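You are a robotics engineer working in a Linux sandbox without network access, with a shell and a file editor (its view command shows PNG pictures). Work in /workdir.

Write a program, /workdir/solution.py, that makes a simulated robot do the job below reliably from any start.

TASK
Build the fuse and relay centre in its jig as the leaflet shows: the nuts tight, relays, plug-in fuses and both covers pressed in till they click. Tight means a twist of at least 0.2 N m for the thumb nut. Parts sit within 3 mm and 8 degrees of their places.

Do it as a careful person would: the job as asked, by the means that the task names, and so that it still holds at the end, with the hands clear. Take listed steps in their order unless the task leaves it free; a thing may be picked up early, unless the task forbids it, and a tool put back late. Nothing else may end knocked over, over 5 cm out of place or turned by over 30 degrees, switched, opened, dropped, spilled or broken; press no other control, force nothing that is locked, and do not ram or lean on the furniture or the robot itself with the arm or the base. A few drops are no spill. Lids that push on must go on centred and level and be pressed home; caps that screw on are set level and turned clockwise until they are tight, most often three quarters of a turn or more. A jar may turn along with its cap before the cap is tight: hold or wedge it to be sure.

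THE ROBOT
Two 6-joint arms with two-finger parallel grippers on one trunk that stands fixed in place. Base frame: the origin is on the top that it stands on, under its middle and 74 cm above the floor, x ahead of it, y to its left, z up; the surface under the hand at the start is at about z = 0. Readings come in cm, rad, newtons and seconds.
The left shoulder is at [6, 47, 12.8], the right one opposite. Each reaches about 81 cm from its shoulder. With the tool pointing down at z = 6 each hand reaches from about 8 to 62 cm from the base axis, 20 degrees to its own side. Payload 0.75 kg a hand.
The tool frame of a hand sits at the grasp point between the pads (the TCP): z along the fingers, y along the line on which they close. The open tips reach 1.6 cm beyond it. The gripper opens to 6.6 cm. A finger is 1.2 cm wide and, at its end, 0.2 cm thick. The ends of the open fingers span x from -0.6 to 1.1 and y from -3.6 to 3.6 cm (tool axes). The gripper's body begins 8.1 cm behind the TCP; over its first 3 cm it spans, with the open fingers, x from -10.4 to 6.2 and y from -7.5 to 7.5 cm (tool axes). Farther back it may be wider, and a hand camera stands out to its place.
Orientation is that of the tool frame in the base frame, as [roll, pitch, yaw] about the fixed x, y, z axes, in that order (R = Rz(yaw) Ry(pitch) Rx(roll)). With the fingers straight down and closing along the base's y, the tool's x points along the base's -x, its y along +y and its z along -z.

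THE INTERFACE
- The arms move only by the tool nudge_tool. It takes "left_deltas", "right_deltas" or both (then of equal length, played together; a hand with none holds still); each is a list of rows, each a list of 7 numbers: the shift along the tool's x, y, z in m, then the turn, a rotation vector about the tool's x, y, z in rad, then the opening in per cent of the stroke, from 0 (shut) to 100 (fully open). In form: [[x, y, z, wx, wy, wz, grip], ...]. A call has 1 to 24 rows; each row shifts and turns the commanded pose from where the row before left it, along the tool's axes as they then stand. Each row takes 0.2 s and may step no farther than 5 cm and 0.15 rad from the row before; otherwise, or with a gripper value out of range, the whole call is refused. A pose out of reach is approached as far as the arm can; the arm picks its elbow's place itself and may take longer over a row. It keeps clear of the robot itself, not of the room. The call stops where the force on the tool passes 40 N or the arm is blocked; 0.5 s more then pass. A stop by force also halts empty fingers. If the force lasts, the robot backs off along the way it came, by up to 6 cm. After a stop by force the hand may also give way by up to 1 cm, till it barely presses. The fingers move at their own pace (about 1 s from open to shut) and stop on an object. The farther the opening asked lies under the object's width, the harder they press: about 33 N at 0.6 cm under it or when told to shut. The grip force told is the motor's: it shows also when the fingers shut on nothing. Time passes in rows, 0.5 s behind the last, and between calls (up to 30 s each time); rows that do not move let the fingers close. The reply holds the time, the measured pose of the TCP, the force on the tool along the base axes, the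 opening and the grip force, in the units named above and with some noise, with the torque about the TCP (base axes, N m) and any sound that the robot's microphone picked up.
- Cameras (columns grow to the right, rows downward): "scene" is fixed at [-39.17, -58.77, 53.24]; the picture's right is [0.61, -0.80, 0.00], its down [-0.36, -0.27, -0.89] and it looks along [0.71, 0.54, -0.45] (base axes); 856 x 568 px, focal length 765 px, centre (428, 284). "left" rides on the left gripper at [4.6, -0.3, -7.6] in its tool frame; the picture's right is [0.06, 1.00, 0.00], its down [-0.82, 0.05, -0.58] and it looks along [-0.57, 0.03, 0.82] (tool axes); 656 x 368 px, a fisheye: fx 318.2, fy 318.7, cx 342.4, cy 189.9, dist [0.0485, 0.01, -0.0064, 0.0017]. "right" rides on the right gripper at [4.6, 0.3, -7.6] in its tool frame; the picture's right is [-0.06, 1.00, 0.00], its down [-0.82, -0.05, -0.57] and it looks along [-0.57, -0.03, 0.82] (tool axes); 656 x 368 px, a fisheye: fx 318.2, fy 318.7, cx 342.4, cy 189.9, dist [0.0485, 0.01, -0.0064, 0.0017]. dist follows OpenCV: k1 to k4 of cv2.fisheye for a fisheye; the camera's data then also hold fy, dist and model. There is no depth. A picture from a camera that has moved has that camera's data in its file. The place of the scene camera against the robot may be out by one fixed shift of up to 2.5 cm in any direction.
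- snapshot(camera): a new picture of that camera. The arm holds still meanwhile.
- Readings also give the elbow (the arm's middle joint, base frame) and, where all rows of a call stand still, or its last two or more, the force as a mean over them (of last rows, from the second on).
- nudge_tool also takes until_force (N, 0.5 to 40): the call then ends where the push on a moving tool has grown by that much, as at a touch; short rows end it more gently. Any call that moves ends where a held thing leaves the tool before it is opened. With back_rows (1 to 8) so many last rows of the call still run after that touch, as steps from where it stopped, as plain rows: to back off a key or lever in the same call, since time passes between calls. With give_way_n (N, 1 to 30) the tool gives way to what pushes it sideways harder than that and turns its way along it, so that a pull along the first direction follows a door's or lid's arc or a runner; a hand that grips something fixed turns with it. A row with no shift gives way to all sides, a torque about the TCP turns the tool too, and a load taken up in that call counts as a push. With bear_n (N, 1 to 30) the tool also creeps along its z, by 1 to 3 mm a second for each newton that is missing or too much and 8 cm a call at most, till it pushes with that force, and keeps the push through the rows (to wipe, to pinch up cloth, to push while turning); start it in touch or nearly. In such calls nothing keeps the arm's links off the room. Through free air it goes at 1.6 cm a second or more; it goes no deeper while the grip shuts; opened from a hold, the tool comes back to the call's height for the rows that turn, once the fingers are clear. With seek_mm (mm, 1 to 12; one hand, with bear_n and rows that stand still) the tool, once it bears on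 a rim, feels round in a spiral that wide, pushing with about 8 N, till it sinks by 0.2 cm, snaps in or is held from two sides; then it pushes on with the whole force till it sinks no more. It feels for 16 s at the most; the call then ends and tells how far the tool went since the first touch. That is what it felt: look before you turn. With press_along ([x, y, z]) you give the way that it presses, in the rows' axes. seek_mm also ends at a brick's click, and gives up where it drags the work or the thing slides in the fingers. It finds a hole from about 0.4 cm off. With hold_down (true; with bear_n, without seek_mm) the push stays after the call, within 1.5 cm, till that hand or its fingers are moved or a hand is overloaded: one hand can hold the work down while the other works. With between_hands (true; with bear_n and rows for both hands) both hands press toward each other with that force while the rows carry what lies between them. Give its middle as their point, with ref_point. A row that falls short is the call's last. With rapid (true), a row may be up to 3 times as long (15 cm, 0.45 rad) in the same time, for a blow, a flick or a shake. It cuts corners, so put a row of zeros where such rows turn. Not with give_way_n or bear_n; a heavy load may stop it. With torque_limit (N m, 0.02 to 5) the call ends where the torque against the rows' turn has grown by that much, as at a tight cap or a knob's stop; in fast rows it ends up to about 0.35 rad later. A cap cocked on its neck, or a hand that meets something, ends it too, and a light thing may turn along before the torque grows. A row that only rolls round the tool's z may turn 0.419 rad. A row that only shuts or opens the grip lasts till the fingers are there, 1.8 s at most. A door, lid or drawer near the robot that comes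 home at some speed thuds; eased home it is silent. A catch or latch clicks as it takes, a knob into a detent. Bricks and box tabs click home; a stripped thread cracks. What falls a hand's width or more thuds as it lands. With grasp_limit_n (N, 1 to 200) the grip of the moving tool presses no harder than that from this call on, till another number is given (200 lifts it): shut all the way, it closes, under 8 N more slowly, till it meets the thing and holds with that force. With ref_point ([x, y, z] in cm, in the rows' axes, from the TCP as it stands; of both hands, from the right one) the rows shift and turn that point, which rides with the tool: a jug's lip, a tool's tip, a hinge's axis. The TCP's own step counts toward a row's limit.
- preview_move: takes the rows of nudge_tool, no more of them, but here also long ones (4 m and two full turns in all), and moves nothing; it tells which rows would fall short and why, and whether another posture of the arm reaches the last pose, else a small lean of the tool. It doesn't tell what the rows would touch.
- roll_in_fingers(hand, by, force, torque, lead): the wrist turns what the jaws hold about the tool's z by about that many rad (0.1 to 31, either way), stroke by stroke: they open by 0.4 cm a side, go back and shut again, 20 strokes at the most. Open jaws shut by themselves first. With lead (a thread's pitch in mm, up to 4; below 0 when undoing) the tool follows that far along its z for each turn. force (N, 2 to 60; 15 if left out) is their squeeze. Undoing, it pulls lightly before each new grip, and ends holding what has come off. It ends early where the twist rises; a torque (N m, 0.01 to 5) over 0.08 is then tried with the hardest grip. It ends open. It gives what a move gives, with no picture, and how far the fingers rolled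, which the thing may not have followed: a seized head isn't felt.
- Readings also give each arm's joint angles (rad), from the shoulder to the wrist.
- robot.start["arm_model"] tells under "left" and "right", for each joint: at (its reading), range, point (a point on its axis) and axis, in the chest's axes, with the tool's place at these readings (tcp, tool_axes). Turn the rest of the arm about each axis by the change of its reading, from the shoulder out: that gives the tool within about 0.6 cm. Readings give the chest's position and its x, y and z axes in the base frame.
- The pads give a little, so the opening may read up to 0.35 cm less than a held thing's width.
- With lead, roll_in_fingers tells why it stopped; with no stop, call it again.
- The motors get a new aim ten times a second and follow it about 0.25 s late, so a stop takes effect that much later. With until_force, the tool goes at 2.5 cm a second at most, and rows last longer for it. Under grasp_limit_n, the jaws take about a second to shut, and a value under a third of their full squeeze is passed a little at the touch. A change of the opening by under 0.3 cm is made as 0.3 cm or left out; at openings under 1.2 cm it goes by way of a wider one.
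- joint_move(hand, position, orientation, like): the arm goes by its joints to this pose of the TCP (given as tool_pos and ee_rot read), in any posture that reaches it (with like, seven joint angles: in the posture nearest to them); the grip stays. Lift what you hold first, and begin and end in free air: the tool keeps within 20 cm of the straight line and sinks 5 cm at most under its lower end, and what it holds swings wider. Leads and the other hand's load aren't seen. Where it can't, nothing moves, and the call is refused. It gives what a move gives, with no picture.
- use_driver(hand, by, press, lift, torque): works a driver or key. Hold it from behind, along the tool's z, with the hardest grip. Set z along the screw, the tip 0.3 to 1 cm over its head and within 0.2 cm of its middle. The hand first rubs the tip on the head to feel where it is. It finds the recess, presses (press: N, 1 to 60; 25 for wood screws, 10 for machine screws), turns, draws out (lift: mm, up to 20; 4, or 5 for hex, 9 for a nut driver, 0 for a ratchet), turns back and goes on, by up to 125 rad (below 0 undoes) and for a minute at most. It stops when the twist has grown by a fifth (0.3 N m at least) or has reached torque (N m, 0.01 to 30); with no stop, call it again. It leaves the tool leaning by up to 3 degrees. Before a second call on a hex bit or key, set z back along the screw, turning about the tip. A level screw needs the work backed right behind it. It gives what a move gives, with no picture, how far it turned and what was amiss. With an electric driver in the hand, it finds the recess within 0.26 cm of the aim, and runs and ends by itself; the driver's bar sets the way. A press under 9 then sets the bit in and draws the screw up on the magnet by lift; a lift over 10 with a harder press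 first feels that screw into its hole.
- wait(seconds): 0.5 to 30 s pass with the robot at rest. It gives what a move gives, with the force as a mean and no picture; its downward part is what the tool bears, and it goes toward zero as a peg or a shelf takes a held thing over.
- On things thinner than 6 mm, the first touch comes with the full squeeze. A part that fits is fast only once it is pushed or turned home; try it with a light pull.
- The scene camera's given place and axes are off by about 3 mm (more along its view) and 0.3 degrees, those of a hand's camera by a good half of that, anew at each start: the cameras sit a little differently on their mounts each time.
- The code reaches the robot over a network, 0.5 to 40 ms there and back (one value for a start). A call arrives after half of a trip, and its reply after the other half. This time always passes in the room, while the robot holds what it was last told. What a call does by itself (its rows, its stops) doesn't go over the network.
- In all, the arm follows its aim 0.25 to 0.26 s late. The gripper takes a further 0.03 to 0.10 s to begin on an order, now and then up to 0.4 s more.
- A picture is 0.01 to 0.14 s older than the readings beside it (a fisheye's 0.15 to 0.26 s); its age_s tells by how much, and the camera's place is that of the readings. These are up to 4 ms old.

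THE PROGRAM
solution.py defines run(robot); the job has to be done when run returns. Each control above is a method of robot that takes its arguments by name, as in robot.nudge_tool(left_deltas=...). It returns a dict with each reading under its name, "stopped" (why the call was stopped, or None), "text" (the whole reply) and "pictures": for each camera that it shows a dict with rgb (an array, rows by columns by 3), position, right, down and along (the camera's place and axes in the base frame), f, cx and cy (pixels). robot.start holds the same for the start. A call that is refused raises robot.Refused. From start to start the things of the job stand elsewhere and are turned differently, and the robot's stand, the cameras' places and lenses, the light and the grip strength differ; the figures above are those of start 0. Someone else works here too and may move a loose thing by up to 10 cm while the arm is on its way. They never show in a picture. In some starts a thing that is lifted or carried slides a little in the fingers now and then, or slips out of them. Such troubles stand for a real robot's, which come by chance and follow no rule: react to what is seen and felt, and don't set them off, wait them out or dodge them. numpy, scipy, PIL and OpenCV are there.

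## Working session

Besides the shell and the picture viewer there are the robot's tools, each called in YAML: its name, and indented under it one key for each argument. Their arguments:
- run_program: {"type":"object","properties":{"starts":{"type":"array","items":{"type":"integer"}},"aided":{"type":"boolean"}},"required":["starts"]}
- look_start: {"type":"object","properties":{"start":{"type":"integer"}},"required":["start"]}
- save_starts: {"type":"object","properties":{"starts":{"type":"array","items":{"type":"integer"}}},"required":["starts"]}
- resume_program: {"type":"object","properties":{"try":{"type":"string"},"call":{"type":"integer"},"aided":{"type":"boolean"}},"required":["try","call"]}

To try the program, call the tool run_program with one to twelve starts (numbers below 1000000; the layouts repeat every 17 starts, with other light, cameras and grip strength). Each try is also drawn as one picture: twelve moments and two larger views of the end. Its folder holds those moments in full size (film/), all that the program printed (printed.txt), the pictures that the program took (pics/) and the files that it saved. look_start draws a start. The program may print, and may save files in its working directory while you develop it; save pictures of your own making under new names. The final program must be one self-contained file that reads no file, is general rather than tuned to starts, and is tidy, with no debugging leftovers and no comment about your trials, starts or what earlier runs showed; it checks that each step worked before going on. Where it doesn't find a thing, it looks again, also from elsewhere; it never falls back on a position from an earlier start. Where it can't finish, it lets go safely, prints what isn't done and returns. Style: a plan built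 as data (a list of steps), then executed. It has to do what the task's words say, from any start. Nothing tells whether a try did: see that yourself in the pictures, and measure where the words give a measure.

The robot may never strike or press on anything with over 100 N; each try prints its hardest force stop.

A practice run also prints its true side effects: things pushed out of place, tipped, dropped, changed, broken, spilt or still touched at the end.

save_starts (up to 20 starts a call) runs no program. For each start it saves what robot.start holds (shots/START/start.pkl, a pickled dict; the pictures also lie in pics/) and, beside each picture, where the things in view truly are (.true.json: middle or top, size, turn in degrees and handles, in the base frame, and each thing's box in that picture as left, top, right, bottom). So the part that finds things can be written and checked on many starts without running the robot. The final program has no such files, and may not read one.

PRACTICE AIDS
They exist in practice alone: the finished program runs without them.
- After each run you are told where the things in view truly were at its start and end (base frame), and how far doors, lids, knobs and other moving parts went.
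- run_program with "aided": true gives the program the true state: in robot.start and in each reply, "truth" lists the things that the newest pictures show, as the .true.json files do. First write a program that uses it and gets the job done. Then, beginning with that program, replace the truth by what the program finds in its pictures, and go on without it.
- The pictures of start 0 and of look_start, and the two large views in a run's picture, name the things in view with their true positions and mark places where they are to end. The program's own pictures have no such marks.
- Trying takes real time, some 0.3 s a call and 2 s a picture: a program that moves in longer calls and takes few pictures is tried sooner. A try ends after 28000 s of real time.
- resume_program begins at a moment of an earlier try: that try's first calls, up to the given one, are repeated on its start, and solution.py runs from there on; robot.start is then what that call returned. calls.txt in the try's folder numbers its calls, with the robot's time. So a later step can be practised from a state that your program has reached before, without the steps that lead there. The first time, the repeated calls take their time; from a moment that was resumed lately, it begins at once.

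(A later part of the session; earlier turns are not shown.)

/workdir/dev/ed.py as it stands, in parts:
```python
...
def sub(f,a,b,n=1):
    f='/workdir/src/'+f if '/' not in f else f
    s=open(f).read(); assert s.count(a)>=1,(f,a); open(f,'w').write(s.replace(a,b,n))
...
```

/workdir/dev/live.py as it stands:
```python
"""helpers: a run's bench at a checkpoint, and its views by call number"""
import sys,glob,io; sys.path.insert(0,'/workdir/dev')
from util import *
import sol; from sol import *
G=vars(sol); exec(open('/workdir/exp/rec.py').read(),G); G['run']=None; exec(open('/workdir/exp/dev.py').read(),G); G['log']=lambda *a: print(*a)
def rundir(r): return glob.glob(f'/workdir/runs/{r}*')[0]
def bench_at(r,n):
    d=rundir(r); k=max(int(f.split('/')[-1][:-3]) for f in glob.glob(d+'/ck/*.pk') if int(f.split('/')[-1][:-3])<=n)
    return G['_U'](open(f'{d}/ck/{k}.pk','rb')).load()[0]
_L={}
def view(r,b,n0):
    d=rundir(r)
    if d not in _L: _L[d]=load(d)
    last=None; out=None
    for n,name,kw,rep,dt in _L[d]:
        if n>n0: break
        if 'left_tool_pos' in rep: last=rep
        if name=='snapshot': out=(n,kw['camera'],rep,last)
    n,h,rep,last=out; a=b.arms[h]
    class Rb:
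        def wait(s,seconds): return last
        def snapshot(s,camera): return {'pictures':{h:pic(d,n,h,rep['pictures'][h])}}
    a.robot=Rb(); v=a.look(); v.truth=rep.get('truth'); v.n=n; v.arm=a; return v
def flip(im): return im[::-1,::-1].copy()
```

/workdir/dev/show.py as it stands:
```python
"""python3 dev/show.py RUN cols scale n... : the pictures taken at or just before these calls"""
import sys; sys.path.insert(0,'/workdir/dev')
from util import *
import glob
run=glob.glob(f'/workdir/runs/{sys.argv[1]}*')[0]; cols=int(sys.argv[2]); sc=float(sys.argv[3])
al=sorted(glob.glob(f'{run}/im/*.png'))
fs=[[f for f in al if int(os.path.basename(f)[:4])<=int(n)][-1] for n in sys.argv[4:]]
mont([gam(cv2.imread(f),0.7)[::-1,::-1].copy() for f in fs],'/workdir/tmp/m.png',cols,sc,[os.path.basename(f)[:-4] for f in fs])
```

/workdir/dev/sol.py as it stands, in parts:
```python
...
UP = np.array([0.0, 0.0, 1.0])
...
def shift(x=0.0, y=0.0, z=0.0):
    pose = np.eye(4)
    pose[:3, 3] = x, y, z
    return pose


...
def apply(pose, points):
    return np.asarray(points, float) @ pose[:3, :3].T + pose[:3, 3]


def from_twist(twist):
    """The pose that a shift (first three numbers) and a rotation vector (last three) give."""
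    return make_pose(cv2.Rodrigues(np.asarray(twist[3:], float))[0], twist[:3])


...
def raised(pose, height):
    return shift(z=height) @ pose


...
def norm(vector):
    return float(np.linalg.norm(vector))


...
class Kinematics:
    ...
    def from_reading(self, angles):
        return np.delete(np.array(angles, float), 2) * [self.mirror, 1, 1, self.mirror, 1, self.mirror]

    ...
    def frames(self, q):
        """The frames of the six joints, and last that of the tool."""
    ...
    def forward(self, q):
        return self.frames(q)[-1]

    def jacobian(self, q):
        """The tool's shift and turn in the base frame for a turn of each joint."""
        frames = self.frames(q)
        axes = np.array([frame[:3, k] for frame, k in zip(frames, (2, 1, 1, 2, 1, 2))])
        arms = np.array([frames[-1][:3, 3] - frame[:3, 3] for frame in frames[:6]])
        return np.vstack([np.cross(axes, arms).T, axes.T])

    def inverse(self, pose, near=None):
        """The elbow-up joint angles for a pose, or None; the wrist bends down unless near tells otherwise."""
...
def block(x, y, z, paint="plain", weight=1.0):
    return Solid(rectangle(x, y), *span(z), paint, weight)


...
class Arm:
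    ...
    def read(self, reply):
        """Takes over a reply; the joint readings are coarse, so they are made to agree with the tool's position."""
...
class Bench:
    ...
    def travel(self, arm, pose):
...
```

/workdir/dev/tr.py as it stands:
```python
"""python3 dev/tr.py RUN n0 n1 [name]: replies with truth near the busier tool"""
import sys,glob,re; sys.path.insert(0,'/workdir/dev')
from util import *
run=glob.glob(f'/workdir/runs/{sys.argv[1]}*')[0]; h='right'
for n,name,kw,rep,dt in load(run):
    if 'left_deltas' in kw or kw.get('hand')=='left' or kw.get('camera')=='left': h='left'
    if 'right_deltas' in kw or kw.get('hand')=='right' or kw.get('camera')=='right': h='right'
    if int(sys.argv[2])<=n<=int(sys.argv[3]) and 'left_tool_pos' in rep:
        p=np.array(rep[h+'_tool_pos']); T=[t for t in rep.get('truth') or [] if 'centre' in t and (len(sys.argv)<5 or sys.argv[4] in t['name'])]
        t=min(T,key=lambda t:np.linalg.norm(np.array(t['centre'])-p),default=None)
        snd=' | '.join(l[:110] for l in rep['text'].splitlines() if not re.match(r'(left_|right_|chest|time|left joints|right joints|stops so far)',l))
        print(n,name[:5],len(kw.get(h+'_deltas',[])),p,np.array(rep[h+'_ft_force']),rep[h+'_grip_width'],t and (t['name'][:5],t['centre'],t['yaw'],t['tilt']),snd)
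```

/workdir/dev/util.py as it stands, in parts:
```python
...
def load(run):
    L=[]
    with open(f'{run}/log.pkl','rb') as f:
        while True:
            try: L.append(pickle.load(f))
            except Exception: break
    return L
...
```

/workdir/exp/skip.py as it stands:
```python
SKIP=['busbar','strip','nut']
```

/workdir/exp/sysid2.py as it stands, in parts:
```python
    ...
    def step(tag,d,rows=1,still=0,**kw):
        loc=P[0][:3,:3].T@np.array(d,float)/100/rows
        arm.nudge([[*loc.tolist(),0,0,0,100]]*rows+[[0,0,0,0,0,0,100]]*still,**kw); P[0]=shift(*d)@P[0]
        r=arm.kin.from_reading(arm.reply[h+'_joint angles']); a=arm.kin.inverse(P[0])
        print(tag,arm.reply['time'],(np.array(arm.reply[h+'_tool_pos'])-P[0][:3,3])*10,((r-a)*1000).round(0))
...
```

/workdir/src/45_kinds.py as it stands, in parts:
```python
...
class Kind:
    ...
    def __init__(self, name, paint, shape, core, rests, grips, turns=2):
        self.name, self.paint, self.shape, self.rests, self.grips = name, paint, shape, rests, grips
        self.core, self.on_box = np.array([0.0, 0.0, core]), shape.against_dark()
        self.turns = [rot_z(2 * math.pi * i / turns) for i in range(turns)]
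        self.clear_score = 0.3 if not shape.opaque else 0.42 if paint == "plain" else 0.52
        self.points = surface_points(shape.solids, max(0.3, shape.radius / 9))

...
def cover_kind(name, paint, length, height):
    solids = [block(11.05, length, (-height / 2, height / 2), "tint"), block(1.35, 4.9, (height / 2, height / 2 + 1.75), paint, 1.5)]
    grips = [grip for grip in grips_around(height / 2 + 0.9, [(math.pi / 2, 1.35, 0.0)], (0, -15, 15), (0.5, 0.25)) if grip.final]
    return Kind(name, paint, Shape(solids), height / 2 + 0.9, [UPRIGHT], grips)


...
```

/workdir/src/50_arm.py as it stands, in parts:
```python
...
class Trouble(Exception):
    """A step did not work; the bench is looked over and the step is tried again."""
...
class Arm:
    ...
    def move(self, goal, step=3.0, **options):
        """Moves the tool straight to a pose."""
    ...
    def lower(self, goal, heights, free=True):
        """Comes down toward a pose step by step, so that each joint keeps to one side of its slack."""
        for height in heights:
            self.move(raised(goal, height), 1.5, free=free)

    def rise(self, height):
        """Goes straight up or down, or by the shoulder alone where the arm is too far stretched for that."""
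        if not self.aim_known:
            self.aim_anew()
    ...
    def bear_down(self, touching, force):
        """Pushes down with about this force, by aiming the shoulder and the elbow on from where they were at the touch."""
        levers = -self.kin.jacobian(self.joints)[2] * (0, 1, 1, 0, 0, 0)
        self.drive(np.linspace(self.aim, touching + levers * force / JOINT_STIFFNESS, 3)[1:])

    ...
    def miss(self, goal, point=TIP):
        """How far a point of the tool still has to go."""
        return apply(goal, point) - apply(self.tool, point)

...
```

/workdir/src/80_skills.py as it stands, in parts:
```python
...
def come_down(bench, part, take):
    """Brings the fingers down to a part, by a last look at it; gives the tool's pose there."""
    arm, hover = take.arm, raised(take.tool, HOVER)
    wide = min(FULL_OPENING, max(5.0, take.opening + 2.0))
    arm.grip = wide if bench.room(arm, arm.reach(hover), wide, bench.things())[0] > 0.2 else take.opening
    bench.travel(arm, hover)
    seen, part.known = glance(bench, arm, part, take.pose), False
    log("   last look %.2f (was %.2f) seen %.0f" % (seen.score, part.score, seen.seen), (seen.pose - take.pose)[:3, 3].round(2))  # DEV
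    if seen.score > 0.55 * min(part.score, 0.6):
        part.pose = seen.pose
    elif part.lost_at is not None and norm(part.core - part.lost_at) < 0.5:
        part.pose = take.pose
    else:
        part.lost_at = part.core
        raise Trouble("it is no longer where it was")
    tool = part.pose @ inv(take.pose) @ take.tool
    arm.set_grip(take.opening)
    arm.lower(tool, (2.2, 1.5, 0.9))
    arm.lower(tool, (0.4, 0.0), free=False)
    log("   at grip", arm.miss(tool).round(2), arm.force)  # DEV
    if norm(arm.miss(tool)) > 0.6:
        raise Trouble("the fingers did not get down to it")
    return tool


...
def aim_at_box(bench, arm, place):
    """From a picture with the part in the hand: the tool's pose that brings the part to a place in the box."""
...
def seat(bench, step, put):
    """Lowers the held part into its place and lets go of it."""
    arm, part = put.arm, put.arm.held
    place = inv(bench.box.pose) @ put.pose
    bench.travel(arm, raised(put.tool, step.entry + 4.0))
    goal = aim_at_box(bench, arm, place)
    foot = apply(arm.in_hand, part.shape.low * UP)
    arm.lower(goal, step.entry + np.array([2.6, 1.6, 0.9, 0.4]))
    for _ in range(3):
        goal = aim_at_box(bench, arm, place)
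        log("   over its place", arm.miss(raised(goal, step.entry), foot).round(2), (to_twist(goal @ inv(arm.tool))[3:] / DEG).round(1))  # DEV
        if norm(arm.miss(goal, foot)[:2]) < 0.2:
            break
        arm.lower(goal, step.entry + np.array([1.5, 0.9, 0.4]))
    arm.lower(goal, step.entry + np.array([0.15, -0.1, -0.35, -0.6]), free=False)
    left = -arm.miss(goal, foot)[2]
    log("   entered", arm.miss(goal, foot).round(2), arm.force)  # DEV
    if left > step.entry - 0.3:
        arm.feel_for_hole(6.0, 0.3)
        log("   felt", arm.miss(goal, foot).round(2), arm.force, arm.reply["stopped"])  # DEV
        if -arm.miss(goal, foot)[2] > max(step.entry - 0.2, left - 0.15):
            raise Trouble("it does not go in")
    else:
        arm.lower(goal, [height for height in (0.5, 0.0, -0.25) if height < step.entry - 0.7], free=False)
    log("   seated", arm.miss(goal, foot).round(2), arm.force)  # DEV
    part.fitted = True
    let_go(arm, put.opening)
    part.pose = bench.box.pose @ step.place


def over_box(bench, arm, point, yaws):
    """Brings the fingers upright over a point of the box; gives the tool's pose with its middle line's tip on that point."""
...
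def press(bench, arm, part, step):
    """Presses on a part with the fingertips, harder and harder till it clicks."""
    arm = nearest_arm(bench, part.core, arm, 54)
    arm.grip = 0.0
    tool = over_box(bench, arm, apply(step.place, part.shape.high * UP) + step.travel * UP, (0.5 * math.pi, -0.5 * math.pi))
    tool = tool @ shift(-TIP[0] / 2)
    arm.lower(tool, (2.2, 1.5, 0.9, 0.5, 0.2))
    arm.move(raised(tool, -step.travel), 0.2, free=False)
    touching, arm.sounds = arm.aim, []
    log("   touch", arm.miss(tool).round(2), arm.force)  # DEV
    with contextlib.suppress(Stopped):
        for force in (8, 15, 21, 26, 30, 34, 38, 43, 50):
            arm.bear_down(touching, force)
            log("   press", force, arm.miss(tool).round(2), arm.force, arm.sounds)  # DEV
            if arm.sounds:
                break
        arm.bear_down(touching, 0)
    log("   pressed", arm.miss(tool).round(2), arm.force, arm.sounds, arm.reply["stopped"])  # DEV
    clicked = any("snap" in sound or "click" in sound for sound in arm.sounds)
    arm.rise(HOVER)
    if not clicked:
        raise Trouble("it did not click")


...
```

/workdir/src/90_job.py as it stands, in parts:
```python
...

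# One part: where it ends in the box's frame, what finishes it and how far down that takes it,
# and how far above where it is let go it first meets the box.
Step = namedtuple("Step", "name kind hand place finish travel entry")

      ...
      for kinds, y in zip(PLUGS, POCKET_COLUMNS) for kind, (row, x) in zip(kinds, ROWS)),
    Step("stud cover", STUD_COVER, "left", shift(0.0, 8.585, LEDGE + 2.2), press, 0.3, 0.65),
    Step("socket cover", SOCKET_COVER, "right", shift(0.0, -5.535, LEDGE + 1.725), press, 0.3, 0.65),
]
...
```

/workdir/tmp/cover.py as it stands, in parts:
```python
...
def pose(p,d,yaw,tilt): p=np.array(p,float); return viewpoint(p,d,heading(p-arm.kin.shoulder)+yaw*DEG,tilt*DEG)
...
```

```bash
cd /workdir; grep -E "CKPT|move|entered|felt|measure|pressed|TROUBLE|last look|push|touch" runs/032_start0/log.txt | cut -c1-130 | awk '$1<930' | grep -vE "move False"; awk '$1>=930' runs/032_start0/log.txt | cut -c1-150
```

```text
 327 CKPT micro relay, near row t=515 cpu=0 real=1
 336    last look 0.57 (was 0.59) seen 106 [ 0.02 -0.01  0.01]
 358   move True right cost 1.81 tilts 52 38 width 2.2 [28.5 -1.8  5.3]
 362    last look 0.28 (was 0.61) seen 65 [ 0.14 -0.03 -0.03]
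 362   TROUBLE micro relay, near row it is no longer where it was
 370   move True right cost 1.80 tilts 51 38 width 2.2 [28.5 -1.8  5.3]
 373    last look 0.24 (was 0.50) seen 66 [ 0.    0.07 -0.03]
 397    entered [-0.11 -0.05 -0.31] [-0.7 -7.1  9.2]
 399    felt [-0.15 -0.12 -0.18] [ 0.2  2.7 -1. ] None
 404    measure micro relay, near row [ 0.06 -0.16  0.61] angle 2.1 score 0.86 seen 45
 414    touch [-0.13 -0.25 -0.18] [ 2.5  5.8 16.1]
 422    pressed [ 0.32 -0.15  0.3 ] [0.8 2.7 1.3] ['heard: snap'] stopped in row 2 (right hand): the force on the tool passed its 
 425 CKPT 20 A fuse, far row t=638 cpu=5 real=153
 434    last look 0.58 (was 0.61) seen 85 [ 0.02 -0.03 -0.02]
 456   move True right cost 1.99 tilts 52 38 width 2.9 [33.8 -5.2  5.7]
 459    last look 0.77 (was 0.68) seen 63 [-0.   -0.02  0.03]
 483    entered [-0.1  -0.26 -0.55] [ 0.3 -2.2 10.4]
 485    felt [-0.   -0.12 -0.29] [-0.4  1.9  0.3] None
 490    measure 20 A fuse, far row [ 0.03 -0.02  0.5 ] angle 1.4 score 0.78 seen 32
 500    touch [-0.01 -0.11 -0.02] [ 0.5  4.  16.1]
 503    pressed [0.11 0.   0.48] [-0.3 -1.   6. ] ['heard: snap'] None
 505 CKPT 30 A fuse, near row t=738 cpu=7 real=277
 514    last look 0.67 (was 0.62) seen 105 [ 0.03 -0.01  0.06]
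 536   move True right cost 2.11 tilts 52 38 width 2.9 [28.6 -5.2  5.7]
 540    last look 0.72 (was 0.60) seen 66 [ 0.02  0.02 -0.02]
 564    entered [-0.13  0.01 -0.17] [ 0.4 -2.3  7. ]
 566    felt [-0.04 -0.08  0.1 ] [ 0.4 -0.9  1.3] None
 571    measure 30 A fuse, near row [ 0.06 -0.05  0.41] angle 1.1 score 0.75 seen 32
 581    touch [-0.   -0.08  0.  ] [ 1.8  4.2 16.8]
 584    pressed [0.11 0.07 0.46] [-0.5 -2.6  6.9] ['heard: snap'] None
 586 CKPT 40 A fuse, far row t=842 cpu=10 real=401
 595    last look 0.73 (was 0.63) seen 105 [ 0.05 -0.01  0.07]
 617   move True right cost 2.00 tilts 44 45 width 2.9 [33.8 -7.9  5.5]
 621    last look 0.79 (was 0.69) seen 70 [ 0.05 -0.03 -0.01]
 645    entered [-0.03 -0.15 -0.18] [-0.3 -1.6  7.3]
 647    felt [0.02 0.07 0.12] [ 1.7  2.2 -0.2] None
 652    measure 40 A fuse, far row [ 0.02 -0.06  0.51] angle 1.0 score 0.79 seen 33
 662    touch [-0.07 -0.09  0.02] [-0.7 -2.1  8. ]
 665    pressed [0.12 0.02 0.45] [-1.6 -2.8  3.1] ['heard: snap'] None
 667 CKPT 20 A fuse, near row t=949 cpu=13 real=526
 678    last look 0.54 (was 0.69) seen 78 [ 0.06 -0.11 -0.06]
 701   move True right cost 2.12 tilts 52 38 width 2.9 [28.6 -7.8  5.7]
 704    last look 0.75 (was 0.74) seen 65 [ 0.01 -0.03  0.03]
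 728    entered [-0.14 -0.14 -0.3 ] [-0.9 -3.8  9.9]
 730    felt [0.05 0.04 0.11] [2.  1.1 0.8] None
 735    measure 20 A fuse, near row [-0.03 -0.03  0.54] angle 1.1 score 0.77 seen 32
 745    touch [-0.13 -0.26 -0.07] [ 1.1  4.  14.5]
 749    pressed [-0.05 -0.09  0.43] [-4.3 -4.9  5.7] ['heard: snap'] None
 751 CKPT 30 A fuse, far row t=1066 cpu=15 real=660
 760    last look 0.53 (was 0.61) seen 86 [0.01 0.01 0.02]
 783   move True right cost 2.01 tilts 53 38 width 2.9 [ 33.8 -10.4   5.7]
 786    last look 0.72 (was 0.62) seen 65 [0.02 0.01 0.02]
 810    entered [-0.17 -0.05 -0.19] [-1.6 -3.7  8.6]
 812    felt [-0.01  0.06 -0.02] [0.4 2.3 0.7] None
 817    measure 30 A fuse, far row [-0.05 -0.05  0.45] angle 1.0 score 0.76 seen 32
 827    touch [-0.13 -0.07  0.12] [ 3.9  5.2 13.6]
 831    pressed [-0.01  0.08  0.48] [-0.6 -4.3  2.1] ['heard: snap'] None
 833 CKPT 60 A fuse, near row t=1174 cpu=18 real=798
 839   push 60 A fuse [-1.5  1.3  0. ]
 842    last look 0.73 (was 0.68) seen 91 [0.03 0.04 0.1 ]
 849    pushed [ 0.1  -0.06  0.07] [ 7.9  8.1 -1.7]
 860    last look 0.63 (was 0.67) seen 95 [-0.05 -0.01  0.1 ]
 883   move True right cost 2.10 tilts 52 38 width 2.9 [ 28.6 -10.4   5.7]
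 887    last look 0.77 (was 0.70) seen 65 [ 0.02 -0.01 -0.04]
 911    entered [-0.17 -0.   -0.34] [-6.8 -9.4  9.6]
 913    felt [-0.23 -0.15  0.01] [0.  1.9 0.6] None
 918    measure 60 A fuse, near row [ 0.05 -0.03  0.42] angle 1.6 score 0.82 seen 33
 928    touch [-0.06 -0.03  0.02] [ 2.9  5.  14.7]
 930    press 15 [-0.04  0.05  0.05] [-0.2  0.6 21.2] []
 931    press 21 [0.01 0.1  0.1 ] [-0.5  1.  24.9] []
 932    press 26 [0.2  0.14 0.5 ] [ 1.8  5.1 26.3] ['heard: snap']
 933    pressed [0.2  0.11 0.51] [-3.6 -4.4  3.5] ['heard: snap'] None
 935 CKPT stud cover t=1304 cpu=24 real=954
 942   examine stud cover 2 [57.33 42.02  5.6 ] up [ 0.02 -0.    1.  ] score 0.50 doubt 0.00 odd 0.00
 942   move True left cost 0.08 tilts 1 0 width 1.35 [31.1 11.3  9.4]
 945    last look 0.51 (was 0.50) seen 132 [ 0.06  0.08 -0.07]
 951    at grip [ 0.01 -0.    0.02] [1.5 0.  1.5]
 952    shut 1.53 1.35 [0.04 0.01 0.22]
 955    in hand 0.45 seen 95 [-0.018 -0.039 -0.001  0.004 -0.004 -0.   ]
 959    in hand 0.44 seen 96 [ 0.036  0.018  0.414 -0.012  0.002  0.004]
 959    box 0.46 seen 387 [ 0.042  0.004 -0.01   0.003 -0.003  0.004]
 965    in hand 0.48 seen 96 [-0.007 -0.011  0.01  -0.008  0.    -0.002]
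 965    box 0.49 seen 341 [ 0.069  0.009 -0.054  0.003 -0.003  0.005]
 965    over its place [ 0.1   0.08 -0.34] [-0.1  0.2 -0.1]
 969    entered [-0.03  0.05 -0.05] [ 1.1 -1.9  1.6]
 970    seated [-0.03  0.07  0.04] [-0.1  0.  10.2]
 975    box 0.40 seen 618 [ 0.06  -0.075 -0.056 -0.     0.002  0.003]
 975    measure stud cover [0.01 0.04 0.28] angle 1.6 score 0.54 seen 141
 978    box 0.39 seen 267 [-0.028 -0.061 -0.05  -0.001  0.011  0.004]
 984    touch [-0.06  0.05 -0.09] [ 2.5 -4.7 13.7]
 985    press 8 [-0.06  0.04 -0.09] [ 2.6 -3.5 18.3] []
 986    press 15 [-0.06  0.03 -0.09] [ 1.4 -1.8 19.9] []
 987    press 21 [-0.03  0.02 -0.01] [ 3.2 -5.  27.1] ['heard: snap']
 988    pressed [-0.03  0.02 -0.01] [-0.4  0.9  8.1] ['heard: snap'] None
 990 CKPT socket cover t=1363 cpu=25 real=1026
 997   examine socket cover 2 [ 56.08 -31.48   4.32] up [-0. -0.  1.] score 0.47 doubt 0.00 odd 0.00
 997   move True right cost 0.03 tilts 0 0 width 1.35 [31.1 -2.1  8.4]
1000    last look 0.42 (was 0.47) seen 143 [ 0.15 -0.    0.03]
1006    at grip [ 0.08  0.02 -0.09] [3.2 0.5 2.7]
1007    shut 1.54 1.35 [ 0.09 -0.   -0.06]
1010    in hand 0.40 seen 107 [-0.018 -0.074  0.036  0.001 -0.005 -0.002]
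1013    in hand 0.46 seen 108 [ 0.012 -0.002 -0.021 -0.002 -0.005  0.   ]
1013    box 0.14 seen 309 [-0.034 -0.164  0.273 -0.03   0.028  0.002]
1019    in hand 0.42 seen 103 [ 0.073  0.022 -0.098 -0.02  -0.228 -0.   ]
1019    box 0.09 seen 274 [0.049 0.118 0.391 0.011 0.    0.001]
1019    over its place [-0.14 -0.7  -1.63] [-13.3  -0.6   0.2]
1024    in hand 0.49 seen 103 [ 0.09   0.144 -0.054  0.003 -0.22   0.01 ]
1024    box 0.11 seen 295 [ 0.092  0.11   0.089 -0.016  0.006 -0.   ]
1024   TROUBLE socket cover it has slid too far in the fingers
1029    in hand 0.40 seen 101 [ 0.017  0.007 -0.032  0.013 -0.007  0.005]
1033    put down [ 0.01 -0.   -0.26] [-1.7  0.7  2.7]
1038    lies 0.47
1038   move True right cost 0.06 tilts 1 0 width 1.35 [31.1 -2.1  8.4]
1041    last look 0.47 (was 0.47) seen 143 [-0.06 -0.03 -0.07]
1047    at grip [ 0.12  0.02 -0.02] [1.9 0.  2.7]
1048    shut 1.54 1.35 [0.11 0.02 0.05]
1051    in hand 0.43 seen 102 [-0.041  0.092 -0.015 -0.001 -0.001  0.002]
1054    in hand 0.45 seen 104 [ 0.011  0.01  -0.024 -0.    -0.005 -0.   ]
1054    box 0.10 seen 290 [-0.014 -0.144  0.329 -0.016  0.016  0.001]
1060    in hand 0.46 seen 104 [-0.013  0.004  0.031 -0.     0.007 -0.001]
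1060    box 0.12 seen 237 [ 0.033 -0.882  0.283  0.026  0.002  0.008]
1060    over its place [-0.19 -0.18 -0.29] [ 0.1  0.2 -0. ]
1065    in hand 0.45 seen 104 [-0.004 -0.001  0.003  0.001 -0.003  0.   ]
1065    box 0.12 seen 248 [ 0.125 -0.741  0.245  0.019 -0.005 -0.007]
1065    over its place [ 0.05 -0.01 -0.63] [-0.1 -0.1 -0. ]
1069    entered [-0.02 -0.11 -0.24] [-0.7 -0.8  0.2]
1070    seated [ 0.01  0.03 -0.04] [3.8 6.9 2.6]
1075    box 0.14 seen 478 [0.039 0.028 0.008 0.001 0.    0.001]
1075    measure socket cover [ 0.03 -0.02  0.22] angle 1.4 score 0.46 seen 159
1078    box 0.11 seen 124 [ 0.204  0.203 -0.156 -0.028 -0.068  0.004]
1084    touch [-0.03  0.04 -0.06] [ 1.1  3.9 13.7]
1085    press 8 [-0.04  0.06 -0.05] [ 2.4  6.6 18.3] []
1086    press 15 [-0.03  0.08 -0.06] [ 2.2  5.3 23.1] []
1087    press 21 [-0.05  0.12 -0.05] [-1.8 -1.  21.4] []
1088    press 26 [-0.04  0.14 -0.03] [ 0.8  5.4 25.4] []
1089    press 30 [-0.    0.09  0.05] [ 2.4  8.3 30.9] ['heard: snap']
1090    pressed [-0.01  0.07  0.06] [-4.3 -4.3  2.4] ['heard: snap'] None
1092 CKPT end t=1466 cpu=28 real=1183
```

View /workdir/runs/032_start0/film.png

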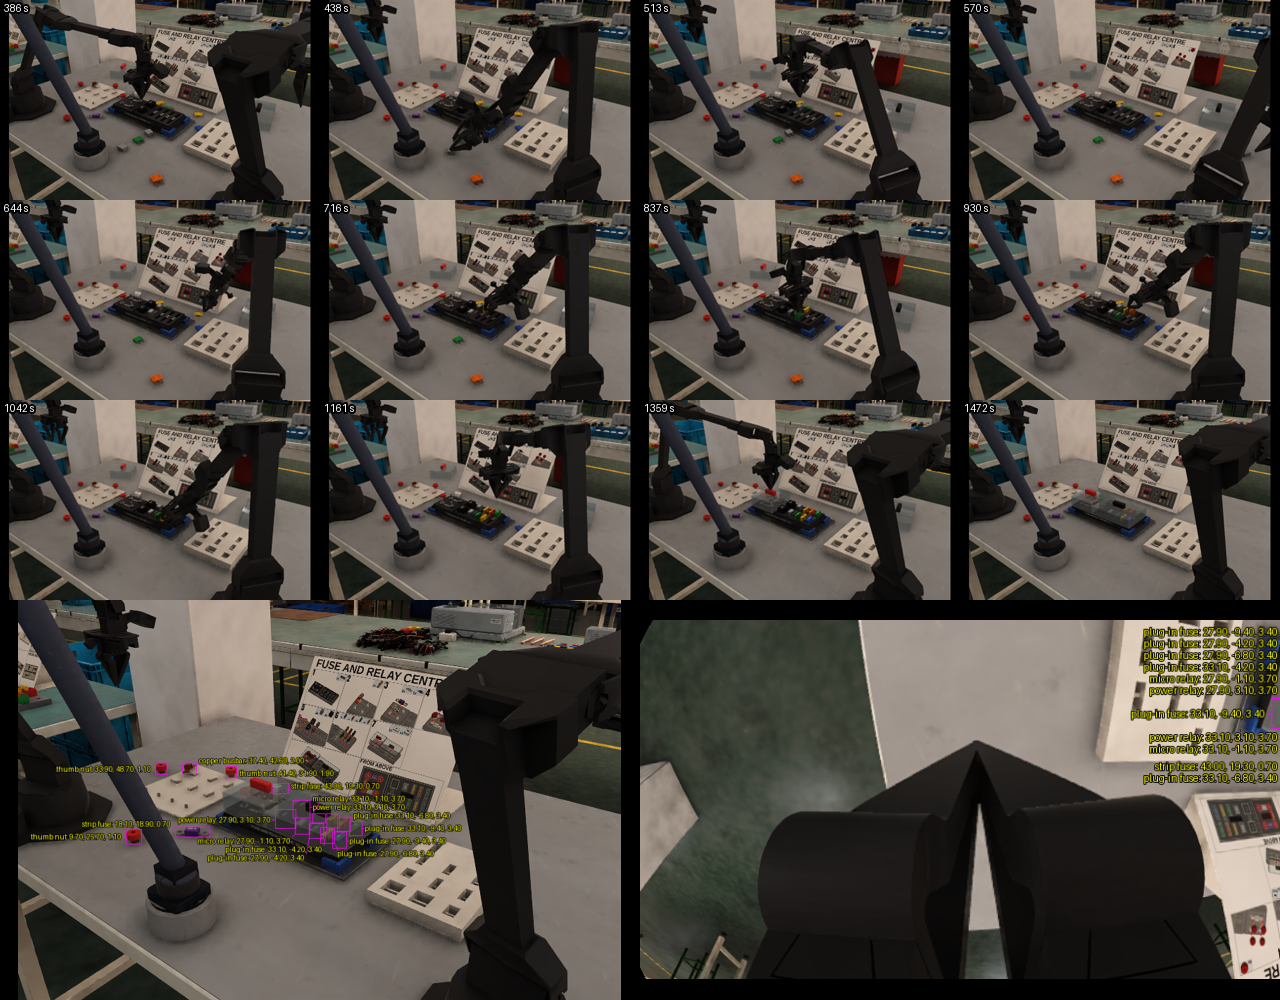

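```bash
cd /workdir; export OMP_NUM_THREADS=1; awk '$1>=414 && $1<=422' runs/032_start0/log.txt | cut -c1-100; python3 dev/tr.py 032 414 423 micro | cut -c1-250; python3 dev/tr.py 032 1010 1026 | cut -c1-70;  python3 dev/show.py 032 3 0.8 1010 1013 1019 1024 1029 1060
```

```text
 414    touch [-0.13 -0.25 -0.18] [ 2.5  5.8 16.1]
 415    press 8 [-0.05 -0.16 -0.13] [ 2.   4.2 18.1] []
 416    press 15 [ 0.24 -0.16  0.16] [ 3.3  5.8 21.1] []
 417    press 21 [ 0.24 -0.14  0.19] [-0.8  1.  20.9] []
 418    press 26 [ 0.24 -0.14  0.27] [-1.5 -2.  22.6] []
 419    press 30 [ 0.26 -0.13  0.27] [-2.  -2.4 25. ] []
 420    press 34 [ 0.26 -0.13  0.27] [-1.  -1.6 29. ] []
 421    press 38 [ 0.26 -0.13  0.27] [-0.3 -0.3 30.9] []
 422    pressed [ 0.32 -0.15  0.3 ] [0.8 2.7 1.3] ['heard: snap'] stopped in row 2 (right hand): the
414 nudge 4 [28.6  -0.71  7.55] [ 2.5  5.8 16.1] 0.0 ('micro', [28.0, -0.9, 4.1], -90.0, 1) 
415 nudge 2 [28.52 -0.8   7.5 ] [ 2.   4.2 18.1] 0.0 ('micro', [28.0, -1.0, 4.1], -90.0, 2) 
416 nudge 2 [28.23 -0.81  7.21] [ 3.3  5.8 21.1] 0.0 ('micro', [27.9, -1.0, 3.8], -90.0, 7) 
417 nudge 2 [28.23 -0.83  7.18] [-0.8  1.  20.9] 0.0 ('micro', [27.9, -1.0, 3.8], -90.0, 7) 
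418 nudge 2 [28.23 -0.83  7.1 ] [-1.5 -2.  22.6] 0.0 ('micro', [27.9, -1.0, 3.7], -90.0, 8) 
419 nudge 2 [28.22 -0.84  7.1 ] [-2.  -2.4 25. ] 0.0 ('micro', [27.9, -1.0, 3.7], -90.0, 8) 
420 nudge 2 [28.22 -0.84  7.1 ] [-1.  -1.6 29. ] 0.0 ('micro', [27.9, -1.0, 3.7], -90.0, 8) 
421 nudge 2 [28.22 -0.84  7.1 ] [-0.3 -0.3 30.9] 0.0 ('micro', [27.9, -1.0, 3.7], -90.0, 8) 
422 nudge 2 [28.16 -0.82  7.07] [0.8 2.7 1.3] 0.0 ('micro', [27.9, -1.0, 3.7], -90.0, 7) heard: snap | stopped in row 2 (right hand): the force on the tool passed its limit at 40 N (the readings are from after the
423 joint 0 [28.16 -0.83  7.07] [-0.3 -2.2 -1. ] 0.0 ('micro', [27.9, -1.0, 3.7], -90.0, 7) 
1011 nudge 24 [30.91 -2.38 13.44] [ -5.9 -10.4  -4.9] 1.54 ('micro', [
1012 wait 0 [30.92 -2.37 13.41] [-5.  -8.9 -3. ] 1.54 ('micro', [33.1,
1014 nudge 2 [31.09 -2.5  11.86] [1.7 0.6 7.7] 1.54 ('micro', [33.1, -
1015 nudge 1 [31.12 -2.72 11.1 ] [-0.7 -4.5  7.9] 1.54 ('micro', [33.1
1016 nudge 1 [31.1  -2.76 10.83] [-0.3 -5.2 21. ] 1.54 ('micro', [33.1
1017 nudge 1 [31.1  -2.77 10.83] [ -2.5 -12.4  29.2] 1.54 ('micro', [3
1018 wait 0 [31.1  -2.77 10.82] [ -2.4 -12.8  28.1] 1.54 ('micro', [33
1020 nudge 2 [31.17 -2.34 10.83] [-10.2 -26.8  12. ] 1.57 ('micro', [3
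1021 nudge 1 [31.14 -2.35 10.82] [-0.2 -6.9 31.3] 1.54 ('micro', [33.1
1022 nudge 1 [31.13 -2.37 10.82] [-0.5 -9.5 38.8] 1.56 ('micro', [33.1
1023 wait 0 [31.15 -2.35 10.79] [4.6 9.5 5.8] 1.54 ('micro', [33.1, -0
1025 wait 0 [31.14 -2.36 10.8 ] [4.2 7.9 5.2] 1.54 ('micro', [33.1, -0
1026 nudge 3 [31.35 -2.29 15.04] [ -5.7 -11.1  -5.5] 1.54 ('micro', [3
```

View /workdir/tmp/m.png

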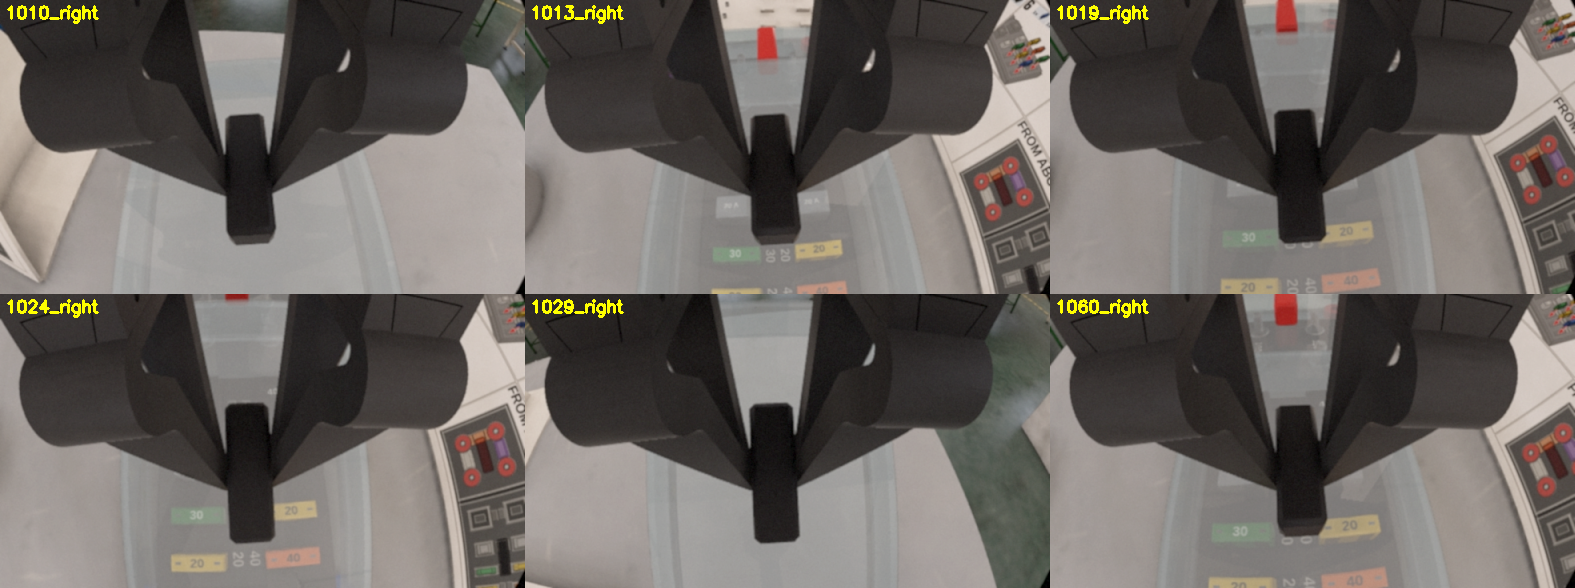

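```bash
cd /workdir; export OMP_NUM_THREADS=1; cat > tmp/stiff.py <<'EOF'
import sys; sys.path.insert(0,'/workdir/dev')
from live import *
X=[]
for r,h in (('031','right'),('032','right'),('030','left'),('030','right')):
  b=bench_at(r,400 if r!='031' else 300); a=b.arms[h]; k=a.read_kin; aim=None
  for n,name,kw,rep,dt in load(rundir(r)):
    if 'time' not in rep: continue
    if name=='joint_move' and kw['hand']==h: aim=k.from_reading(kw['like'])
    if rep.get('stopped') or 'bear_n' in kw: aim=None
    a.read(rep)
    if aim is None or h+'_deltas' not in kw: continue
    for row in kw[h+'_deltas']:
        aim=k.inverse(k.forward(aim)@from_twist([*(100*np.array(row[:3])),*row[3:6]]),aim)
        if aim is None: break
    if aim is None: continue
    J=k.jacobian(a.q); tau=J[:3].T@a.force/100+J[3:].T@a.torque
    fr=k.frames(a.q); X.append((1000*(a.q-aim),tau,a.force[2],[norm(fr[4][:2,3]-k.shoulder[:2]),norm(fr[4][:2,3]-fr[2][:2,3]),norm(fr[6][:2,3]-fr[4][:2,3])],n))
E,T,F,G_,N=map(np.array,zip(*X))
for j in range(6):
    A=np.c_[E[:,j],np.ones(len(E)),G_]; x=np.linalg.lstsq(A,T[:,j],rcond=None)[0]
    for _ in range(3):
        res=A@x-T[:,j]; m=np.abs(res)<3*np.median(np.abs(res))*1.5; x=np.linalg.lstsq(A[m],T[m,j],rcond=None)[0]
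    print(j,'K %.0f Nm/rad'%(1000*x[0]),x[1:].round(3),'res %.2f'%res[m].std(),'sd %.2f'%T[:,j].std(), 'free range',np.percentile(T[F<6,j],(5,50,95)).round(2))
m=F>19
for e,t,f,n in list(zip(E[m],T[m],F[m],N[m]))[::3]: print(n,f,e.round(0),t.round(1))
EOF
python3 tmp/stiff.py
```

```text
0 K 31 Nm/rad [-0.345  0.005  0.004  0.006] res 0.34 sd 0.41 free range [-0.56  0.01  0.62]
1 K 46 Nm/rad [-3.34  -0.013  0.112  0.012] res 1.18 sd 3.00 free range [-1.68 -0.24  1.85]
2 K 154 Nm/rad [-0.97   0.01  -0.02   0.036] res 1.31 sd 2.33 free range [-2.04 -0.54  2.84]
3 K 5 Nm/rad [ 0.222 -0.    -0.008  0.001] res 0.21 sd 0.23 free range [-0.37 -0.01  0.31]
4 K -26 Nm/rad [ 0.572  0.03  -0.062 -0.003] res 0.74 sd 0.93 free range [-1.28  0.01  1.79]
5 K 1 Nm/rad [-0.027  0.001  0.    -0.001] res 0.03 sd 0.04 free range [-0.05  0.    0.04]
320 24.3 [  3. -36.  -5.   0.  -2.   3.] [ -0.2 -13.2  -8.6  -0.2  -1.1   0. ]
323 29.0 [  4. -55.  -3.   2. -12.   1.] [  0.6 -15.9 -10.6  -0.   -1.6   0. ]
418 22.6 [  2. -45. -15.   1.  -8.   4.] [  0.2 -11.7  -6.2   0.    0.2   0. ]
421 30.9 [  2. -63. -26.   3.  -6.  -0.] [  0.1 -16.1  -9.1  -0.1  -0.1   0. ]
747 21.1 [  0. -29. -12.   0.   1.   3.] [ 0.3 -9.7 -5.5  0.   0.3  0.1]
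931 24.9 [  1. -32. -19.  -1.   3.   2.] [  0.3 -10.8  -6.9   0.    0.1   0.1]
1017 29.2 [-10. -13. -30. -15.  49.  -6.] [ -1.9 -13.9  -5.   -1.1   3.2  -0.2]
254 20.5 [  2.  -3. -16.   2.  23.   1.] [-0.1 -8.6 -4.8  0.5  0.9 -0. ]
```

```bash
cd /workdir; export OMP_NUM_THREADS=1; python3 - <<'EOF'
import sys; sys.path.insert(0,'dev')
from ed import *
sub('45_kinds.py','''        self.clear_score = 0.3 if not shape.opaque else 0.42 if paint == "plain" else 0.52
''','''        self.faint_score, self.clear_score = (0.2, 0.3) if not shape.opaque else (0.17, 0.42) if paint == "plain" else (0.3, 0.52)
''')
sub('80_skills.py',"if seen.score > 0.55 * min(part.score, 0.6):","if seen.score > part.kind.faint_score:")
sub('50_arm.py','''            self.move(raised(goal, height), 1.5, free=free)
''','''            self.move(raised(goal, height), 1.5, free=free)
            if free and self.miss(goal)[2] < -height - 0.5:
                self.bias = np.zeros(6)
                raise Trouble("something is in the way")
''')
sub('50_arm.py',"* (0, 1, 1, 0, 0, 0)\n","* (0, 1, 0.6, 0, 0, 0)\n")
sub('80_skills.py','''    arm.grip = 0.0
    tool = over_box(''','''    arm.grip = part.kind.grips[0].width - 1.1
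    tool = over_box(''')
sub('80_skills.py','''    bench.travel(arm, raised(put.tool, step.entry + 4.0))
    goal = aim_at_box(bench, arm, place)
    foot = apply(arm.in_hand, part.shape.low * UP)
    arm.lower(goal, step.entry + np.array([2.6, 1.6, 0.9, 0.4]))
''','''    aside = shift(*bench.box.pose[:3, 1] * step.aside)
    bench.travel(arm, aside @ raised(put.tool, step.entry + 4.0))
    goal = aim_at_box(bench, arm, place)
    foot = apply(arm.in_hand, part.shape.low * UP)
    arm.lower(aside @ goal, step.entry + np.array([2.6, 1.6]))
    arm.lower(goal, step.entry + np.array([1.1, 0.7, 0.4]))
''')
sub('90_job.py','''# One part: where it ends in the box's frame, what finishes it and how far down that takes it,
# and how far above where it is let go it first meets the box.
Step = namedtuple("Step", "name kind hand place finish travel entry")''','''# One part: where it ends in the box's frame, what finishes it and how far down that takes it, how far above
# where it is let go it first meets the box, and how far to the left it comes down so as to pass its neighbour.
Step = namedtuple("Step", "name kind hand place finish travel entry aside", defaults=[0.0])''')
sub('90_job.py',"LEDGE + 2.2), press, 0.3, 0.65)","LEDGE + 2.2), press, 0.25, 0.65)")
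sub('90_job.py',"LEDGE + 1.725), press, 0.3, 0.65)","LEDGE + 1.725), press, 0.25, 0.65, -0.6)")
sub('45_kinds.py',"(math.pi / 2, 1.35, 0.0)","(math.pi / 2, 1.55, 0.0)")
sub('45_kinds.py',"block(1.35, 4.9,","block(1.5, 4.9,")
EOF
python3 dev/build.py exp/rec.py exp/dev.py exp/skip.py; timeout 200 python3 tmp/smoke.py 031_start0 326 2>&1 | tail -3; cat src/62_find.py
```

```text
2307 lines
wait
END t=514 calls=326 cpu=0 real=0
# ---------------------------------------------------------------- finding things on the table

TABLE = (-3.0, 72.0), (-58.0, 58.0)


def level_slopes(views, grid, paint):
    """Where a paint rises sharply on a level grid, along x and y, as most pictures have it."""
    total, count = np.zeros(grid.shape[:2] + (2,), np.float32), np.zeros(grid.shape[:2], np.float32)
    for view in views:
        pixels = view.project(grid)
        known = cv2.erode(view.shows(pixels).astype(np.float32), np.ones((5, 5))) * (view.steepness(grid) > 0.4)
        amount = cv2.GaussianBlur(np.log(sample(view.image, pixels) + 8) @ np.float32(PROBES[paint]), (0, 0), 0.8)
        slope = np.stack(np.gradient(amount), -1)
        total += slope * (known / (np.linalg.norm(slope, axis=-1) + 0.06))[..., None]
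        count += known
    total /= count[..., None] + 1.0
    return total - cv2.GaussianBlur(total, (0, 0), 3.0)


def search_outlines(views, solids, yaws, region, things):
    """The likeliest poses on the table for a thing, by the level, centred rectangles on top of its solids."""
    step, fields = 0.3, []
    for solid in solids:
        corner = solid.corners.max(0)
        grid = level_grid(*region, corner[2], step)
        fields.append((level_slopes(views, grid, solid.paint), corner[:2]))
    floor = (grid * (1, 1, 0) + 0.2 * UP)[::3, ::3]
    taken = np.min([thing.bodies.distance(floor.reshape(-1, 3)) for thing in things], axis=0).reshape(floor.shape[:2]) < 0.7
    free = 1 - cv2.resize(np.float32(taken), grid.shape[1::-1])
    matches = []
    for yaw in yaws:
        match = np.zeros(grid.shape[:2], np.float32)
        for slopes, half in fields:
            reach = int(norm(half) / step) + 3
            around = apply(rot_z(-yaw), level_grid((-reach, reach + 1), (-reach, reach + 1), 0.0, 1.0) * step)
            inside = np.clip(np.min(half - np.abs(around[..., :2]), -1) / (1.5 * step), -1, 1)
            for k, kernel in enumerate(np.gradient(inside / half.sum())):
                match += cv2.filter2D(slopes[..., k] * free, -1, np.float32(kernel), borderType=cv2.BORDER_CONSTANT)
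        place = np.unravel_index(np.argmax(match * free), match.shape)
        matches.append((match[place] * step / 8, shift(*grid[place][:2]) @ rot_z(yaw)))
    return sorted(matches, key=lambda match: -match[0])


def find_standing(views, shape, solids, things, yaws):
    """The best fit of a large thing that stands level on the table."""
    floor = shift(z=-shape.low[2])
    fits = []
    for _, pose in search_outlines(views, [solid.moved(floor) for solid in solids], np.array(yaws) * DEG, TABLE, things)[:2]:
        near = [view for view in views if view.steepness(pose[:3, 3]) > 0.45]
        hiders = [thing.bodies for thing in things if thing.shape.opaque]
        for turn in (0.0, math.pi) if len(shape.solids) + shape.is_mark.sum() > 2 else (0.0,):
            start = pose @ rot_z(turn) @ floor
            fits.append(fit_shape(near, shape, start, start, (0.5, 0.5, 0.02, 0.002, 0.002, 0.05), (6, 3, 2), hiders))
    return max(fits, key=lambda fit: fit.score)
```

```bash
cd /workdir; sed -i 's/(math.pi \/ 2, 1.55, 0.0)/(math.pi \/ 2, 1.6, 0.0)/' src/45_kinds.py; echo "SKIP=['busbar','strip','nut','fuse']" > exp/skip.py; python3 dev/build.py exp/rec.py exp/dev.py exp/skip.py
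cat > dev/tilts.py <<'EOF'
"""python3 dev/tilts.py RUNPREFIX: last truth of each part on the box"""
import sys,glob; sys.path.insert(0,'/workdir/dev')
from util import *
for run in sorted(glob.glob(f'/workdir/runs/{sys.argv[1]}*')):
    T={}
    for n,name,kw,rep,dt in load(run):
        for t in rep.get('truth') or []:
            c=t.get('centre')
            if c and 26<c[0]<35 and 3.2<c[2]<7 and abs(c[1])<22:
                k=next((k for k in T if k[0]==t['name'] and np.hypot(k[1]-c[0],k[2]-c[1])<1),(t['name'],c[0],c[1])); T[k]=t
    print(run[-11:],' '.join('%s%.1f/%d'%(t['name'][:2],t['centre'][2],t['tilt']) for k,t in sorted(T.items(),key=lambda e:(e[0][0],-round(e[0][2]/2),-e[0][1]))))
EOF
python3 dev/tilts.py 032
```

```text
2307 lines
/032_start0 mi3.7/5 mi3.7/7 pl3.4/2 pl3.4/1 pl3.4/4 pl3.4/2 pl3.4/3 pl3.4/5 pl3.4/90 po3.7/5 po3.7/2
```

resume_program:
  try: "030_start0"
  call: 236
  aided: true

```text
start 0: the program ran to its end; ended at 779 s after 319 calls; force stops 1, the hardest at 40 N; side effects: none; picture: runs/033_start0/film.png
truly, at the start (base frame, cm): copper busbar middle [37.4, 42.6, 2.0], turned -53.0 degrees; strip fuse middle [18.1, 18.9, 0.7], turned -57.0 degrees; strip fuse middle [43.0, 19.3, 0.7], turned 100.0 degrees; power relay middle [40.2, -13.2, 1.5], turned 21.0 degrees; power relay middle [17.6, -14.7, 1.3], turned -61.0 degrees; micro relay middle [20.9, -5.7, 0.8], turned -111.0 degrees; micro relay middle [9.3, -3.5, 0.8], turned 91.0 degrees; plug-in fuse middle [44.0, -12.0, 0.5], turned 33.0 degrees; plug-in fuse middle [42.6, 6.3, 0.5], turned 58.0 degrees; plug-in fuse middle [40.8, 0.0, 0.5], turned -20.0 degrees; plug-in fuse middle [15.9, -5.3, 0.5], turned -105.0 degrees; plug-in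 fuse middle [4.8, -21.7, 0.5], turned -119.0 degrees; plug-in fuse middle [35.1, -18.1, 0.5], turned -27.0 degrees; thumb nut middle [41.4, 31.9, 1.9], turned 162.0 degrees; thumb nut middle [33.9, 48.7, 1.1], turned -123.0 degrees; thumb nut middle [9.7, 25.7, 1.1], turned -129.0 degrees
truly, at the end (base frame, cm): copper busbar middle [37.4, 42.6, 2.0], turned -53.0 degrees; strip fuse middle [18.1, 18.9, 0.7], turned -57.0 degrees; strip fuse middle [43.0, 19.3, 0.7], turned 100.0 degrees; power relay middle [27.8, 3.2, 3.7], turned -90.0 degrees; power relay middle [33.0, 3.2, 3.7], turned -90.0 degrees; micro relay middle [27.9, -1.0, 3.7], turned -90.0 degrees; micro relay middle [33.1, -1.0, 3.6], turned -90.0 degrees; plug-in fuse middle [44.0, -12.0, 0.5], turned 33.0 degrees; plug-in fuse middle [42.6, 6.3, 0.5], turned 58.0 degrees; plug-in fuse middle [40.8, 0.0, 0.5], turned -20.0 degrees; plug-in fuse middle [15.9, -5.3, 0.5], turned -105.0 degrees; plug-in fuse middle [4.8, -21.7, 0.5], turned -119.0 degrees; plug-in fuse middle [35.1, -18.1, 0.5], turned -27.0 degrees; thumb nut middle [41.4, 31.9, 1.9], turned 162.0 degrees; thumb nut middle [33.9, 48.7, 1.1], turned -123.0 degrees; thumb nut middle [9.7, 25.7, 1.1], turned -129.0 degrees
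532   TROUBLE socket cover it did not click
END t=779 calls=555 cpu=12 real=562
```

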